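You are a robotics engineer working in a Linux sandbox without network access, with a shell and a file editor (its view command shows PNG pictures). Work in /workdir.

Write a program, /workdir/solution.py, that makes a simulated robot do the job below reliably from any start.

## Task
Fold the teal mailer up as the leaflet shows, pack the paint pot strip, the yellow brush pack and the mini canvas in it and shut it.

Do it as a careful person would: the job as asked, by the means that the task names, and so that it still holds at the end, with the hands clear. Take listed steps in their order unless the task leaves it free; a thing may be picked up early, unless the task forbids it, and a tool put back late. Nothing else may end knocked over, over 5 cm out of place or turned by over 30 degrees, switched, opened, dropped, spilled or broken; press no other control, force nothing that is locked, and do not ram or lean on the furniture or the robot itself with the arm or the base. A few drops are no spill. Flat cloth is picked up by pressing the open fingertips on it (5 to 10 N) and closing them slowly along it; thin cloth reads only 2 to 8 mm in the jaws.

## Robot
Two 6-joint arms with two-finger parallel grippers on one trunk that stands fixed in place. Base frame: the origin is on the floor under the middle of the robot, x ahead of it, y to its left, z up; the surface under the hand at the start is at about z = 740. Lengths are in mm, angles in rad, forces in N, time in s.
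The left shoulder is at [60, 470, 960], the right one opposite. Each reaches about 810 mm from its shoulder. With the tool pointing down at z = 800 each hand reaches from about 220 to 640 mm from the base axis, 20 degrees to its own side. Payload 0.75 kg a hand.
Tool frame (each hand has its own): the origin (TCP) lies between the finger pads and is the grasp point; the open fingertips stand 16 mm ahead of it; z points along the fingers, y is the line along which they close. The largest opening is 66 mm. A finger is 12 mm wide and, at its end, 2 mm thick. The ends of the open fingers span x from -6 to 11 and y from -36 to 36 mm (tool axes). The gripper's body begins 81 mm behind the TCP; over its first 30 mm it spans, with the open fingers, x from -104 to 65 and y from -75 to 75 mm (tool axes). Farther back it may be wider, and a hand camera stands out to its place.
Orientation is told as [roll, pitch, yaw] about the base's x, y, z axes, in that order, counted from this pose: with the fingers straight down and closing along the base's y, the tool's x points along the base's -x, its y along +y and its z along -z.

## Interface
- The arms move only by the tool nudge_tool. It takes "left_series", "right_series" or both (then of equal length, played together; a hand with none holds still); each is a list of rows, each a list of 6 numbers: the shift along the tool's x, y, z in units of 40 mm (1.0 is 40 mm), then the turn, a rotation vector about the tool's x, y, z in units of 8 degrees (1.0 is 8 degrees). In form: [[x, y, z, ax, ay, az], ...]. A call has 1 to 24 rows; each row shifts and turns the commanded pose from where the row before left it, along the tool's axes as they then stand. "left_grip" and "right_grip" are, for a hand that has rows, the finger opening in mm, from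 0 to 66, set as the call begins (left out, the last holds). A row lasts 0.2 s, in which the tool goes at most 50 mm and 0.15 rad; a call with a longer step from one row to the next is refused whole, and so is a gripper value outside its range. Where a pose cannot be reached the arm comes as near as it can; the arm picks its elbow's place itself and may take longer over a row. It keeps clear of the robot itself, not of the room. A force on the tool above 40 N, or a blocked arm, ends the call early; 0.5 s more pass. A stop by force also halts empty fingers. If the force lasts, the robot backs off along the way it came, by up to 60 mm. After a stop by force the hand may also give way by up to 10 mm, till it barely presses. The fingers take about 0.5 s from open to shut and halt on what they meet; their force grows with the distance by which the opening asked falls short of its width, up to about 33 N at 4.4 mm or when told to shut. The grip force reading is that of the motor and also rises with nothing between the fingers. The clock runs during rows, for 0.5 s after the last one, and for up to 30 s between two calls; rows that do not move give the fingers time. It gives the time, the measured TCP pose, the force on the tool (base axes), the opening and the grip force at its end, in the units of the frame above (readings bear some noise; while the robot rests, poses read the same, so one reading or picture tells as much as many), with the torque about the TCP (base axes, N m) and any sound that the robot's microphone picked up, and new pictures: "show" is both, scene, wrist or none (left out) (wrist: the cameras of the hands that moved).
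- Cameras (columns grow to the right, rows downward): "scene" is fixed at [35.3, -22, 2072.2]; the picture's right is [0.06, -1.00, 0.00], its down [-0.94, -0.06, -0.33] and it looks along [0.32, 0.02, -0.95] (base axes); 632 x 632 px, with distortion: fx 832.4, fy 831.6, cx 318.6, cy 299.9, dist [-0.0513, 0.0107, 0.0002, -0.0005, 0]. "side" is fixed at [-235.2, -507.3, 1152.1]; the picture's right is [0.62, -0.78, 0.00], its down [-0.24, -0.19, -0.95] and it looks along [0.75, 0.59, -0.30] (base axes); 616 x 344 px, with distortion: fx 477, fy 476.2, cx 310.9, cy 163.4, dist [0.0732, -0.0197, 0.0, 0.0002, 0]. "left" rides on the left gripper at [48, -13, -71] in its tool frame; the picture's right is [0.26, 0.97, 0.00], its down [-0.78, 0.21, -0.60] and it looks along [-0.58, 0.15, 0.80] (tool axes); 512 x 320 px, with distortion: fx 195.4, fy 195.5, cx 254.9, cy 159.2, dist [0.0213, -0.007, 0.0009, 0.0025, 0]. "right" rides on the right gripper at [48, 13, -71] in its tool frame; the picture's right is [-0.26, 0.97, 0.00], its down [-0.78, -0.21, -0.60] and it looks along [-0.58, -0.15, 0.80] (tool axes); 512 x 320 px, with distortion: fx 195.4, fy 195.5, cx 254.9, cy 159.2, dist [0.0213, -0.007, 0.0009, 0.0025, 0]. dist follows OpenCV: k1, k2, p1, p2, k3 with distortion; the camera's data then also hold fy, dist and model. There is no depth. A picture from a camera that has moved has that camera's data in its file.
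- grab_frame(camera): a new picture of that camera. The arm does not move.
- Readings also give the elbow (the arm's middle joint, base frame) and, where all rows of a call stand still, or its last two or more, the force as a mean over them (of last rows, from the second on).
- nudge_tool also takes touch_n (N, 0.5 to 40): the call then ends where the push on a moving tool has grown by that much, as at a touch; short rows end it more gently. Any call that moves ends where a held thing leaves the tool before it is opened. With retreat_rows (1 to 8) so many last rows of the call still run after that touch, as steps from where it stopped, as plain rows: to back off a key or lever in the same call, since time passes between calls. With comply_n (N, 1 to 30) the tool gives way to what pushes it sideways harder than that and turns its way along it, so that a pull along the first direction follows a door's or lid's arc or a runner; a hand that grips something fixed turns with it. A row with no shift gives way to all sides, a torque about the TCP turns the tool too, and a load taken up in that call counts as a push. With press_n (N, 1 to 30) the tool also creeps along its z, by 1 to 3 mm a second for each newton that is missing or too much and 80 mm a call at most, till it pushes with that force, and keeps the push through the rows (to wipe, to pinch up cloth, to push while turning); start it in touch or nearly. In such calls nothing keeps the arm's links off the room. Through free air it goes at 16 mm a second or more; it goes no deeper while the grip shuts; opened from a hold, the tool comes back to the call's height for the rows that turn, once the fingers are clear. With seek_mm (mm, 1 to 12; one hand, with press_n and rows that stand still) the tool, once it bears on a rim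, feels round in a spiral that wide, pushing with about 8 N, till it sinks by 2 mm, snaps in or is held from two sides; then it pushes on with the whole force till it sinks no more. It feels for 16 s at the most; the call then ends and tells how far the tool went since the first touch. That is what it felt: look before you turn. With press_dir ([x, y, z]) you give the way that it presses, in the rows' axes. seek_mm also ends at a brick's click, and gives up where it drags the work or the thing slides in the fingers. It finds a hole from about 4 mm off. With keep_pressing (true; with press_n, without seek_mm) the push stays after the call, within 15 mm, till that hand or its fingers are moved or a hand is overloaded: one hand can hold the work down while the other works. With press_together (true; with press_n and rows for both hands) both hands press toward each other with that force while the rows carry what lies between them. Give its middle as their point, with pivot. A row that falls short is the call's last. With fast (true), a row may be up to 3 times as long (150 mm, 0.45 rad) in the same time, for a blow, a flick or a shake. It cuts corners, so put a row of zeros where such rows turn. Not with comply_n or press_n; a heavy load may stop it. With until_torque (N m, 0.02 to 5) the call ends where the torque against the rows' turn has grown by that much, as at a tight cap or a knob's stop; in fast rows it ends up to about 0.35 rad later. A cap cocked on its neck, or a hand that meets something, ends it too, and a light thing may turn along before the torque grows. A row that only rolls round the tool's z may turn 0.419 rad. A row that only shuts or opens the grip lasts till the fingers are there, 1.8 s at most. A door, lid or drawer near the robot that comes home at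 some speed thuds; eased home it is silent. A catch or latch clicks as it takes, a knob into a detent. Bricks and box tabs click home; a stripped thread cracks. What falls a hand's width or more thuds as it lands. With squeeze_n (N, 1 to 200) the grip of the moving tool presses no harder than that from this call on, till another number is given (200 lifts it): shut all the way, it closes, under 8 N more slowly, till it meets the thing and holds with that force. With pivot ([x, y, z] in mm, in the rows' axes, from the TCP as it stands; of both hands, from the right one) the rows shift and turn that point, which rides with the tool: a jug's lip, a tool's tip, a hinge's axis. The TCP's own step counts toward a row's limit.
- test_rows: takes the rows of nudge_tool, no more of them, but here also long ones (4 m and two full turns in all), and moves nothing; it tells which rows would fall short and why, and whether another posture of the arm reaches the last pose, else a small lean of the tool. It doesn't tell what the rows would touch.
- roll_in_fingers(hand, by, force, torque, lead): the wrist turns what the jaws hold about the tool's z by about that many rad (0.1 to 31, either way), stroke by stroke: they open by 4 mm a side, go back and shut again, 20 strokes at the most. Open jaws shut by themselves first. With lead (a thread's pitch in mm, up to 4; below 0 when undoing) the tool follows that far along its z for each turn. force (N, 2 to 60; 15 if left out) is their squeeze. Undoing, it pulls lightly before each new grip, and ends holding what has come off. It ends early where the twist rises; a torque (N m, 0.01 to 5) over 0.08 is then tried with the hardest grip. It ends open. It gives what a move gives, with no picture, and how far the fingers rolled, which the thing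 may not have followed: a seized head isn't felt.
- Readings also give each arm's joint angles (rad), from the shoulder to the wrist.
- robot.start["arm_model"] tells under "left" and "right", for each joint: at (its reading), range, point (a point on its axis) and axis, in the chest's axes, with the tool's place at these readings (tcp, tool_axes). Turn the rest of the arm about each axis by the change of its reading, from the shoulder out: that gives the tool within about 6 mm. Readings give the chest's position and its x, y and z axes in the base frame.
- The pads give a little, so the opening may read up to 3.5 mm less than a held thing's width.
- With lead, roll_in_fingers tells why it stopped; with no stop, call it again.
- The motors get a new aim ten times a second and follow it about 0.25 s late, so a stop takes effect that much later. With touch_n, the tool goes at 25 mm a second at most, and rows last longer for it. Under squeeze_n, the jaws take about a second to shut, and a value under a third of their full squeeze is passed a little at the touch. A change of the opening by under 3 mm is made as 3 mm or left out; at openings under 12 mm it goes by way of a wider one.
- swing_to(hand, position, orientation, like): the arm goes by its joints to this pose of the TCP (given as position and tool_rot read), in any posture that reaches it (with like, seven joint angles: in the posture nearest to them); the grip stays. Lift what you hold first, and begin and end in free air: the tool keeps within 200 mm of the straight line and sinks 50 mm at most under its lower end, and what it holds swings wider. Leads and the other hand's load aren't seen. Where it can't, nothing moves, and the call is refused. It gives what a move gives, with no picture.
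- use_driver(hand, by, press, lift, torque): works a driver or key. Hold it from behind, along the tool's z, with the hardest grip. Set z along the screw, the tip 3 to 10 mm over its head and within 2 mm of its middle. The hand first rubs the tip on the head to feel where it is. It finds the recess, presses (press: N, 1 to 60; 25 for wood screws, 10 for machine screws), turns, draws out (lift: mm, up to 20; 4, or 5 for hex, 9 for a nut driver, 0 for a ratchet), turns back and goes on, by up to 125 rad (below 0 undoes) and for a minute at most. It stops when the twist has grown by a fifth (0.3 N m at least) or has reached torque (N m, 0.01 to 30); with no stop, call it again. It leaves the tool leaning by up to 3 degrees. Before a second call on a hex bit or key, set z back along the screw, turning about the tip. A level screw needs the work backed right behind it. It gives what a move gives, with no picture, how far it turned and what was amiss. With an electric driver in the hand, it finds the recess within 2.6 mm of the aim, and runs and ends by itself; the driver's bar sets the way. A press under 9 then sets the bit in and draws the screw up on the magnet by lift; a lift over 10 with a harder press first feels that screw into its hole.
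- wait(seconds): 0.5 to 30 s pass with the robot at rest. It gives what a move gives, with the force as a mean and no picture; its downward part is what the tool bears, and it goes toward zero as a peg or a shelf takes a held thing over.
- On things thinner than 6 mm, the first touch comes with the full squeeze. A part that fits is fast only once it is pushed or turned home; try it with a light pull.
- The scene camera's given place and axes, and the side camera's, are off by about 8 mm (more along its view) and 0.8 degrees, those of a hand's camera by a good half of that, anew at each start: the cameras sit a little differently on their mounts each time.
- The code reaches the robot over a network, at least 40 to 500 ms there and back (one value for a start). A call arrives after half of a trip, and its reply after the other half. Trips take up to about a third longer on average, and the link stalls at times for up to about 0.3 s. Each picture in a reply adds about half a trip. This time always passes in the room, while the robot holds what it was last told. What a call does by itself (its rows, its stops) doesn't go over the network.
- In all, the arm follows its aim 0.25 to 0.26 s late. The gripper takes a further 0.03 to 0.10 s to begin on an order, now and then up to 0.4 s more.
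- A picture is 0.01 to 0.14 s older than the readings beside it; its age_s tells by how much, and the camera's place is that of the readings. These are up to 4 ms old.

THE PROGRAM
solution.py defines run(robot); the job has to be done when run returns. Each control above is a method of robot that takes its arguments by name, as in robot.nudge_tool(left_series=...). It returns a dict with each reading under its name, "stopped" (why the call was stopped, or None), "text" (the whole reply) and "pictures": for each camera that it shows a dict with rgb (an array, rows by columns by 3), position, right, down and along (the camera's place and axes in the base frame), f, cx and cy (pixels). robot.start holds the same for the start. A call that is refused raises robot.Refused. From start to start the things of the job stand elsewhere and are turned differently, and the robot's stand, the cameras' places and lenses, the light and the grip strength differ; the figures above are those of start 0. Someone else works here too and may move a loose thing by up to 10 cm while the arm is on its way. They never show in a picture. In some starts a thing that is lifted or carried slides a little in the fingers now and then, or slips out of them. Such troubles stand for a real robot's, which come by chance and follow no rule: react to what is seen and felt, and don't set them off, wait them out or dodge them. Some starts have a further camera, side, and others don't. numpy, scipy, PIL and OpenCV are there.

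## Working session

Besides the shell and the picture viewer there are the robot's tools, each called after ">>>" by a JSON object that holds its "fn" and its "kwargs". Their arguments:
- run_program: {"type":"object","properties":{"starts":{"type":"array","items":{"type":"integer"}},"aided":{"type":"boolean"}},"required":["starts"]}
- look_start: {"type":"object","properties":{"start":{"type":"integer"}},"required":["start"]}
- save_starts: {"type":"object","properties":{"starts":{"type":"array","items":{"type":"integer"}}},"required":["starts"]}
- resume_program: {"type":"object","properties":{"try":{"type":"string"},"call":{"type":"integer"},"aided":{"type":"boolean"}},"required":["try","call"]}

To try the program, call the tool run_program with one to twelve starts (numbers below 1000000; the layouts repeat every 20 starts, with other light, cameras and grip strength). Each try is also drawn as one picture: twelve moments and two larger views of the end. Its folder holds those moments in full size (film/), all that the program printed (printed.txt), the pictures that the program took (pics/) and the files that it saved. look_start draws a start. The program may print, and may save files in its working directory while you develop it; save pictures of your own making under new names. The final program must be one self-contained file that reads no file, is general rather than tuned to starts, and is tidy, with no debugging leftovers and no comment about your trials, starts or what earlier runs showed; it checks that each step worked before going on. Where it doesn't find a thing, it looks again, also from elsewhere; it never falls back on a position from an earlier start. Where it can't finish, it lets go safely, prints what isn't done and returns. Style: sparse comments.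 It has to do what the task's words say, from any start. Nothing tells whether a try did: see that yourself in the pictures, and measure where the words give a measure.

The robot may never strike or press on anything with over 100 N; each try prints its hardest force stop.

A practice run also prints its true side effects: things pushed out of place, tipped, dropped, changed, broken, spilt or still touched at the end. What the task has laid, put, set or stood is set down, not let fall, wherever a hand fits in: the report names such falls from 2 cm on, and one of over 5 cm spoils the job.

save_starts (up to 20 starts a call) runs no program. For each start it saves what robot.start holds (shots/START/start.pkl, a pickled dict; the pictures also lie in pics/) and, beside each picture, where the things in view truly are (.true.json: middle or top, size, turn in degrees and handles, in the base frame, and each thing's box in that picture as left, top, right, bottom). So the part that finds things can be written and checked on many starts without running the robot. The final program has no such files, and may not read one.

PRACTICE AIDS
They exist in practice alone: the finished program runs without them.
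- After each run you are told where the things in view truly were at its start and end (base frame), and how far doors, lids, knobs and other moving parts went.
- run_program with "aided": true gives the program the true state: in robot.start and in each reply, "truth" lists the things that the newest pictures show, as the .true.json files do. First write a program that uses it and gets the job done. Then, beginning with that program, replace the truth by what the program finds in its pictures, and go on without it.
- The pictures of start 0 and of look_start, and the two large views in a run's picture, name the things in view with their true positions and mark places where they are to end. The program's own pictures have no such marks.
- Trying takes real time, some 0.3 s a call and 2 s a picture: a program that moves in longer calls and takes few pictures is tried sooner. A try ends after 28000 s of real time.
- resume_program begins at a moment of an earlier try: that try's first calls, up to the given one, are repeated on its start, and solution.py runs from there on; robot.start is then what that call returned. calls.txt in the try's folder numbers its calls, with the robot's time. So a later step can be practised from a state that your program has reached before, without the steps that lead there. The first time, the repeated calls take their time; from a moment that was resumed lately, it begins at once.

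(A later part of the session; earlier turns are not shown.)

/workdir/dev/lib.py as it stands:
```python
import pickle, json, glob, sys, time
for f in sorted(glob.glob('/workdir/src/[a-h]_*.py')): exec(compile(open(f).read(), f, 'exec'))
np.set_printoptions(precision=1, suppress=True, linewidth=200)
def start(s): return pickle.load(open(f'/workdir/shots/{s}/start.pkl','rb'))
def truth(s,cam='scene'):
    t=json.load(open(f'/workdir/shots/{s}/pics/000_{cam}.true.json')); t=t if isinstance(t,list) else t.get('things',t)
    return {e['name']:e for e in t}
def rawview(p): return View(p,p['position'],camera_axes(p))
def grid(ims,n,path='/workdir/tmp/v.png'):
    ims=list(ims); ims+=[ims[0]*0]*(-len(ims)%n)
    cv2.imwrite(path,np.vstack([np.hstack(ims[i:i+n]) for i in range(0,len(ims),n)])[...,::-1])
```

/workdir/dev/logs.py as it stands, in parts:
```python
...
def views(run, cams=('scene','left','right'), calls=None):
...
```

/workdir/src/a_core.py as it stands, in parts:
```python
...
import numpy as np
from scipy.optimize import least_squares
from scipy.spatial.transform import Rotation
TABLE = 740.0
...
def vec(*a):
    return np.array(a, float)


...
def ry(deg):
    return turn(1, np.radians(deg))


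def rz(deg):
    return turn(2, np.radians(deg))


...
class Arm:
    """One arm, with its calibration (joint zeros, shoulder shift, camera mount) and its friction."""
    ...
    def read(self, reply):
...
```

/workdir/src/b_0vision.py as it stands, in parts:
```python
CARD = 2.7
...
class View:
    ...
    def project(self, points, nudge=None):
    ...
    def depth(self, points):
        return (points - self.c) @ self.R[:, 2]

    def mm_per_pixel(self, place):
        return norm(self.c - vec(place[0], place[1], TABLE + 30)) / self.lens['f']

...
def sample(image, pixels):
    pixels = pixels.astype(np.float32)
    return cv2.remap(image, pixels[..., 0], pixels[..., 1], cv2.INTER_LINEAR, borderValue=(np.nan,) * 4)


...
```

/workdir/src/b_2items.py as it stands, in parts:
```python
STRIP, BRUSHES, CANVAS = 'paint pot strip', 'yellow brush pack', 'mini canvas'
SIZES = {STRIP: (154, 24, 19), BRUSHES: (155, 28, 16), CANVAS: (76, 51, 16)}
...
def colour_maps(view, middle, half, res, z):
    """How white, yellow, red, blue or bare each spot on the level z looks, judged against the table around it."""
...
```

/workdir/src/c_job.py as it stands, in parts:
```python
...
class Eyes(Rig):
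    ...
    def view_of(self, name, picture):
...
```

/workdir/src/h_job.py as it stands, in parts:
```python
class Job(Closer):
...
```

View /workdir/tmp/v.png

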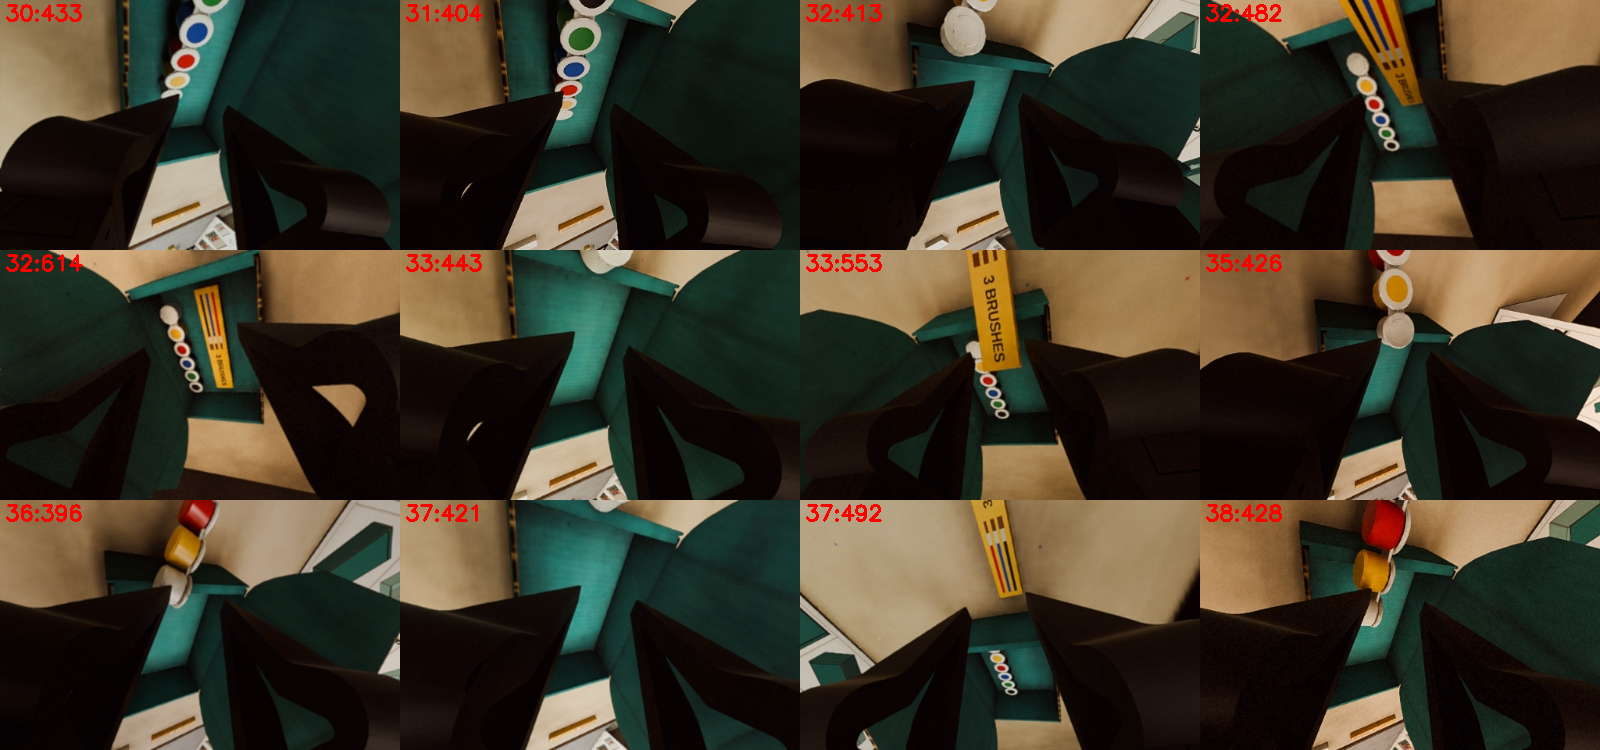

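```bash
cd /workdir; sed -n 1,140p src/b_0vision.py; grep -n "^def \|^class \|^[A-Z_, ]* = " src/b_0vision.py src/b_1mailer.py; cat dev/ed.py
```

```text
CARD = 2.7
HALF_OUTLINE = [(-110, 0), (-113, 7), (-120, 10), (-120, 101), (-117.8, 102), (-116, 133), (-102, 157), (-67, 157),
                (-61.5, 155), (-61.5, 163), (-58, 164), (-55, 226.7), (55, 226.7), (58, 164), (61.5, 163),
                (61.5, 155), (67, 157), (102, 157), (116, 133), (118, 102), (122, 95), (125, 100), (129, 107.5),
                (136, 117), (148, 127.5), (172, 141.5), (216, 141.5), (233, 94), (240.5, 93), (241, 88), (274, 88),
                (283, 85.5), (289.5, 79), (292, 70), (292, 0)]
OUTLINE = np.array(HALF_OUTLINE + [(u, -v) for u, v in HALF_OUTLINE[-2:0:-1]], float)

SIDES = {1: 'left', -1: 'right'}


class Panel:
    """A panel of the flat blank: u runs from the front wall to the lid, v to the left."""

    def __init__(self, parent, hinge, outward, outline):
        self.parent, self.outline = parent, np.array(outline, float)
        self.corners = np.concatenate([np.linspace(a, b, int(norm(b - a) / 60) + 1, endpoint=False)
                                       for a, b in zip(self.outline, np.roll(self.outline, -1, 0))])
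        self.hinge, self.outward = vec(*hinge, CARD / 2), vec(*outward, 0)


def make_panels():
    whole = lambda half: half + [(u, -v) for u, v in half[::-1] if v]
    panels = {
        'base': Panel(None, (0, 0), (0, 0), whole([(-61.5, 103.2), (61.5, 103.2)])),
        'front wall': Panel('base', (-61.5, 0), (-1, 0),
                            whole([(-110, 0), (-113, 7), (-120, 10), (-120, 100), (-61.5, 100)])),
        'back wall': Panel('base', (61.5, 0), (1, 0), whole([(61.5, 100), (120.4, 100)])),
        'lid': Panel('back wall', (120.4, 0), (1, 0), whole([(120.4, 92), (240.2, 92)])),
        'tuck flap': Panel('lid', (240.2, 0), (1, 0), whole([(240.2, 88), (274, 88), (283, 85.5), (289.5, 79),
                                                             (292, 70)]))}
    ear = [(64, 100), (67, 157), (102, 157), (116, 133), (118, 100)]
    wing = [(123, 92), (125, 100), (129, 107.5), (136, 117), (148, 127.5), (172, 141.5), (216, 141.5), (233, 92)]
    for s, side in SIDES.items():
        for name, parent, hinge, outline in (
                ('front ear', 'front wall', 100, [(-u, v) for u, v in ear]),
                ('back ear', 'back wall', 100, ear),
                ('outer wall', 'base', 103.2, [(-61.5, 103.2), (-61.5, 162.4), (61.5, 162.4), (61.5, 103.2)]),
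                ('wall top', side + ' outer wall', 162.4, [(-60, 162.4), (-58, 169.1), (58, 169.1), (60, 162.4)]),
                ('inner wall', side + ' wall top', 169.1, [(-58, 169.1), (-55, 226.7), (55, 226.7), (58, 169.1)]),
                ('lid wing', 'lid', 92, wing)):
            panels[side + ' ' + name] = Panel(parent, (0, s * hinge), (0, s), [(u, s * v) for u, v in outline])
    return panels


PANELS = make_panels()


def folded(angles):
    """For each panel the turn and shift that take it from the flat blank to its folded place."""
    frames = {'base': (np.eye(3), np.zeros(3))}
    for name, panel in PANELS.items():
        if panel.parent:
            R, t = frames[panel.parent]
            E = turn(1, -panel.outward[0] * np.radians(angles.get(name, 0))) if panel.outward[0] else \
                turn(0, panel.outward[1] * np.radians(angles.get(name, 0)))
            frames[name] = R @ E, t + R @ (panel.hinge - E @ panel.hinge)
    return frames


def colour_features(rgb):
    """Red over blue, green over red and brightness, as logarithms."""
    r, g, b = np.log(rgb + 10).transpose(2, 0, 1)
    return np.dstack([r - b, g - r, (r + g + b) / 3])


class View:
    """A picture with the best known pose of its camera. card is 1 on teal, -1 on the backdrop and near 0 elsewhere."""

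    def __init__(self, picture, place, axes):
        self.lens = {k: picture[k] for k in ('f', 'cx', 'cy')}
        self.lens.update(fy=picture.get('fy', picture['f']), dist=picture.get('dist', np.zeros(5)))
        self.c, self.R = place, axes
        self.rgb = cv2.GaussianBlur(picture['rgb'].astype(np.float32), (0, 0), 0.7)
        self.table = self.table_colour()
        warm, _, light = (colour_features(self.rgb) - self.table).transpose(2, 0, 1)
        teal = (self.rgb[..., 1] - self.rgb[..., 0]) / (self.rgb[..., 1] + self.rgb[..., 0] + 20)
        backdrop = (teal < 0.03) & (((warm > -0.17) & (light > -1.1)) | (light > -0.2))
        self.card = np.float32(np.where(teal > 0.12, 1, np.where(backdrop, -1, 0.1 * (light < -1.4))))

    def hide(self, balls):
        """Leaves out what lies behind these balls."""
        hidden = np.zeros(self.card.shape, np.uint8)
        for middle, radius in balls:
            if self.depth(middle) > 1.2 * radius:
                cv2.circle(hidden, tuple(int(x) for x in np.clip(self.project(middle), -9000, 9000)),
                           int(self.lens['f'] * radius / self.depth(middle)), 1, -1)
        self.card[hidden > 0], self.rgb[hidden > 0] = 0, 0

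    def project(self, points, nudge=None):
        c, R = (self.c, self.R) if nudge is None else (self.c + nudge[:3], expm(nudge[3:]) @ self.R)
        X = (points - c) @ R
        depth = np.maximum(X[..., 2], 1)
        x, y = X[..., 0] / depth, X[..., 1] / depth
        k1, k2, p1, p2, k3 = self.lens['dist']
        r2 = np.minimum(x * x + y * y, 3.2)
        g = 1 + r2 * (k1 + r2 * (k2 + r2 * k3))
        return np.stack([self.lens['f'] * (x * g + 2 * p1 * x * y + p2 * (r2 + 2 * x * x)) + self.lens['cx'],
                         self.lens['fy'] * (y * g + p1 * (r2 + 2 * y * y) + 2 * p2 * x * y) + self.lens['cy']], -1)

    def depth(self, points):
        return (points - self.c) @ self.R[:, 2]

    def mm_per_pixel(self, place):
        return norm(self.c - vec(place[0], place[1], TABLE + 30)) / self.lens['f']

    def nudge(self, d):
        self.c, self.R = self.c + d[:3], expm(d[3:]) @ self.R

    def table_colour(self):
        features = colour_features(self.rgb[::4, ::4]).reshape(-1, 3)
        warm, green, light = features.T
        table = (warm > 0.25) & (warm < 1.2) & (green < 0) & (green > -0.45) & (light > 4.4)
        return np.float32(np.median(features[table], 0) if table.sum() > 200 else (0.5, -0.2, 5))

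    def from_above(self, image, middle, half, res, z):
        """The image as it lies on the level z: rows run along x, columns along y."""
        ticks = np.arange(-half, half + 1e-6, res)
        x, y = np.meshgrid(middle[0] + ticks, middle[1] + ticks, indexing='ij')
        points = np.stack([x, y, np.full_like(x, z)], -1)
        pixels = np.where(self.depth(points)[..., None] > 20, self.project(points), -9)
        return sample(image, pixels)


def sample(image, pixels):
    pixels = pixels.astype(np.float32)
    return cv2.remap(image, pixels[..., 0], pixels[..., 1], cv2.INTER_LINEAR, borderValue=(np.nan,) * 4)


def along_polygon(corners, spacing):
    """Points on a polygon's sides, and the sides' directions."""
    points, ways = [], []
    for a, b in zip(corners, np.roll(corners, -1, 0)):
        n = int(norm(b - a) / spacing)
        points += [a + (b - a) * (i + 0.5) / n for i in range(n)]
        ways += [unit(b - a)] * n
    return np.array(points), np.array(ways)

src/b_0vision.py:3:CARD = 2.7
src/b_0vision.py:4:HALF_OUTLINE = [(-110, 0), (-113, 7), (-120, 10), (-120, 101), (-117.8, 102), (-116, 133), (-102, 157), (-67, 157),
src/b_0vision.py:9:OUTLINE = np.array(HALF_OUTLINE + [(u, -v) for u, v in HALF_OUTLINE[-2:0:-1]], float)
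src/b_0vision.py:11:SIDES = {1: 'left', -1: 'right'}
src/b_0vision.py:14:class Panel:
src/b_0vision.py:24:def make_panels():
src/b_0vision.py:48:PANELS = make_panels()
src/b_0vision.py:51:def folded(angles):
src/b_0vision.py:57:            E = turn(1, -panel.outward[0] * np.radians(angles.get(name, 0))) if panel.outward[0] else \
src/b_0vision.py:63:def colour_features(rgb):
src/b_0vision.py:69:class View:
src/b_0vision.py:94:        X = (points - c) @ R
src/b_0vision.py:127:def sample(image, pixels):
src/b_0vision.py:132:def along_polygon(corners, spacing):
src/b_0vision.py:142:def on_table(place, points):
src/b_0vision.py:147:def search_blank(view, middle, half, yaws):
src/b_0vision.py:164:def edge_normals(view, points, ways):
src/b_0vision.py:170:def card_edges(view, at, normal, radius):
src/b_0vision.py:186:def fit_camera_to_blank(view, place, radii=(16, 11, 7, 4, 3, 3)):
src/b_0vision.py:207:    J = fit.jac / scale
src/b_0vision.py:211:def sight_blank(view, place, half=450, spread=9):
src/b_0vision.py:223:    M = rz(found[2])
src/b_0vision.py:231:def sight_error(sight, c, R, place):
src/b_0vision.py:232:    M = rz(place[2])
src/b_1mailer.py:3:HINGES = [name for name, panel in PANELS.items() if panel.parent]
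src/b_1mailer.py:4:PANEL_EDGES = {name: [np.c_[a, np.zeros(len(a))] for a in along_polygon(panel.outline, 5)]
src/b_1mailer.py:8:def faces(view, place, angles):
src/b_1mailer.py:17:def silhouette(view, place, angles):
src/b_1mailer.py:26:def overlap(views, place, angles):
src/b_1mailer.py:31:def search_mailer(view, place, angles, reach, spread):
src/b_1mailer.py:46:def silhouette_edges(view, place, angles, radius):
src/b_1mailer.py:62:def search_angles(views, place, angles, choices):
src/b_1mailer.py:77:def fit_mailer(views, place, angles, loose, radii=(14, 9, 6, 4)):
def sub(f,a,b,n=None):
    f='/workdir/src/'+f; s=open(f).read(); assert a in s,(f,a); open(f,'w').write(s.replace(a,b))
def between(f,a,b,new):
    f='/workdir/src/'+f; s=open(f).read(); i=s.index(a); k=s.index(b,i) if b else len(s); open(f,'w').write(s[:i]+new+s[k:])
```

```bash
cd /workdir; cat > src/b_3fallen.py <<'E'


def body_points(name):
    """Points that fill an item, whichever face it lies on."""
    length, width, height = SIZES[name]
    width, height = (width, height) if name == CANVAS else [(width + height) / 2] * 2
    ticks = [np.linspace(4 - size / 2, size / 2 - 4, int(size / 12) + 2) for size in (length, width, height)]
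    return np.array(list(itertools.product(*ticks)))


def colour_marks(name):
    """Colours, the points of the item that show them, and their weights."""
    body = body_points(name)
    if name != STRIP:
        return [('white' if name == CANVAS else 'yellow', body, 1.0)]
    pot = lambda u: body[np.abs(body[:, 0] - u) < 10] * (1, 0.6, 0.6)
    return [('white', body, 0.55), ('yellow', pot(-39), 0.15), ('red', pot(-13), 0.3), ('blue', pot(13), 0.3)]


def lying(name, place):
    """Middle and axes of an item at a place (x, y, yaw, slope, height of its lower end)."""
    x, y, yaw, slope, level = place
    R = rz(yaw) @ ry(slope)
    return vec(x, y, level + 4 - (body_points(name) @ R[2]).min()), R


def colours_in_space(views, middle):
    """A function that tells how much points show a colour, on average over the views."""
    level, half, res = TABLE + 20, 340, 2.0
    maps = [colour_maps(view, middle, half, res, level) for view in views]
    weights = vec(*[1 / view.mm_per_pixel(middle) for view in views])

    def showing(colour, points):
        total = 0
        for view, seen, weight in zip(views, maps, weights / weights.sum()):
            spots = view.c + (points - view.c) * (level - view.c[2]) / (points[..., 2:] - view.c[2])
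            total = total + weight * np.nan_to_num(sample(seen[colour], ((spots - middle)[..., 1::-1] + half) / res))
        return total

    return showing


def find_fallen(views, name, near, reach):
    """Score and place of an item that may lie on any face or lean on something."""
    middle, marks, res = vec(*near[:2], TABLE), colour_marks(name), 5
    showing, n, rim = colours_in_space(views, middle), int(reach / res), 18
    cells = np.mgrid[-n - rim:n + rim + 1, -n - rim:n + rim + 1, :25].transpose(1, 2, 3, 0)
    space = {colour: showing(colour, middle + res * cells.reshape(len(cells), -1, 3)).reshape(cells.shape[:3])
             for colour, _, _ in marks}
    best = -1, None
    for yaw, slope in itertools.product(range(0, 360, 8), (0, 25, 50, 75) if name == CANVAS else (0, 12, 24, 36)):
        p, R = lying(name, (0, 0, yaw, slope, CARD))
        match = sum(weight / len(points) * space[colour][i:i + 2 * n + 1, j:j + 2 * n + 1, k]
                    for colour, points, weight in marks
                    for i, j, k in np.int32(np.round((p + points @ R.T) / res)) + (rim, rim, 0))
        i, j = np.unravel_index(match.argmax(), match.shape)
        if match[i, j] > best[0]:
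            best = match[i, j], vec(middle[0] + (i - n) * res, middle[1] + (j - n) * res, yaw, slope, TABLE + CARD)

    def misfit(place):
        p, R = lying(name, place)
        return 0.002 * abs(place[4] - TABLE - 1) - sum(weight * showing(colour, (p + points @ R.T)[None]).mean()
                                                       for colour, points, weight in marks)

    fit = minimize(misfit, best[1], method='Nelder-Mead',
                   options={'initial_simplex': best[1] + np.eye(6, 5) * 6, 'xatol': 0.3, 'fatol': 1e-3})
    return -fit.fun, fit.x
E
sed -i 's/from scipy.optimize import least_squares/from scipy.optimize import least_squares, minimize/' src/a_core.py
cat > dev/fallen.py <<'E'
exec(open('/workdir/dev/lib.py').read())
import base64, zlib
def load(run):
    L=pickle.load(open(f'/workdir/runs/{run}/log.pkl','rb'))
    f=glob.glob(f'/workdir/runs/{run}/state_*.txt')[0]
    d=pickle.loads(zlib.decompress(base64.b64decode(open(f).read().split("'")[1])))
    j=Job.__new__(Job)
    for h in ('left','right'):
        a=Arm.__new__(Arm); a.__dict__.update(d[h]); setattr(j,h,a)
    j.arms=j.left,j.right
    return L,j
def view(j,e):
    for a in j.arms: x=e[a.name]; a.q,a.width,a.cal=x['q'],x['w'],x['cal']
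    j.scene_fix=e['scene_fix']; j.place=e['place']; j.angles=e['angles']
    (n,p),=e['pictures'].items()
    return j.view_of(n,{**p,'rgb':cv2.imdecode(p['rgb'],1)})
def true(L,k,name):
    for e in L[k::-1]:
        for t in e['truth'] or []:
            if t['name']==name:
                f=L[k]['fix']; return np.r_[rz(f[2])[:2,:2]@t['centre'][:2]+f[:2],t['centre'][2]],t['yaw']+f[2],t['tilt']
def draw(v,name,place):
    p,R=lying(name,place); im=np.clip(v.rgb,0,255).astype(np.uint8).copy()
    c=v.project(p); 
    for q in v.project(p+body_points(name)@R.T): cv2.circle(im,tuple(int(x) for x in q),0,(255,0,255),-1)
    s=int(np.clip(110*v.lens['f']/max(v.depth(p),50),40,150))
    return cv2.resize(cv2.getRectSubPix(im,(2*s,2*s),(float(c[0]),float(c[1]))),(200,200))
if __name__=='__main__':
    ims=[]
    for s in (30,31,32,33,35,36,37,38):
        run=f'087_start{s}'; L,j=load(run)
        for l in open(f'/workdir/runs/{run}/lines.txt'):
            if 'DROP' not in l: continue
            n=int(l.split()[0]); name={'pps':STRIP,'ybp':BRUSHES,'mc':CANVAS}[l.split()[2]]
            ks=[k for k,e in enumerate(L) if e['n']>n and e['pictures'] and e['where'][-1]=='survey'][:3]
            vs=[view(j,L[k]) for k in ks]; t=true(L,ks[-1],name)
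            t0=time.time(); sc,p=find_fallen(vs,name,t[0]+(40,-60,0),150)
            c,R=lying(name,p)
            print(s,n,name[:6],'%.2f'%sc,'err',rz(-t[1])@(c-t[0]),int((p[2]-t[1]+90)%180-90),'slope %d/%d lev %d'%(p[3],t[2],p[4]-740),'%.1fs'%(time.time()-t0))
            ims+=[draw(v,name,p) for v in vs]
    grid(ims,9)
E
python3 dev/fallen.py
```

```text
30 433 paint  0.39 err [-1.8  2.  -2.5] 3 slope 22/24 lev 1 0.6s
31 404 paint  0.44 err [ 2.  -3.6 -7.6] -8 slope 19/25 lev 2 0.6s
32 413 paint  0.51 err [2.2 0.1 5.8] 0 slope 2/0 lev 1 0.6s
32 482 yellow 0.80 err [ 7.6  0.2 -2.2] -1 slope 28/29 lev 0 0.4s
32 614 mini c 0.79 err [  52.6    4.8 -107.4] -6 slope 22/17 lev 0 0.4s
33 443 paint  0.52 err [ 2.4 -0.8  6.5] 0 slope 1/0 lev 2 0.5s
33 553 yellow 0.71 err [10.   4.1 10.8] -32 slope 36/28 lev 0 0.3s
35 426 paint  0.56 err [ 3.1 -0.4  6.2] 0 slope 28/25 lev 2 0.6s
36 396 paint  0.29 err [-4.9  3.1  0.7] -3 slope 26/94 lev 1 0.6s
37 421 paint  0.49 err [ 0.  -0.4  8.8] 0 slope 1/0 lev 5 0.5s
37 492 yellow 0.62 err [-8.1  1.1  9.4] -1 slope 7/90 lev 3 0.4s
38 428 paint  0.54 err [ 0.3 -1.2  7.1] 0 slope 25/27 lev 7 0.5s
```

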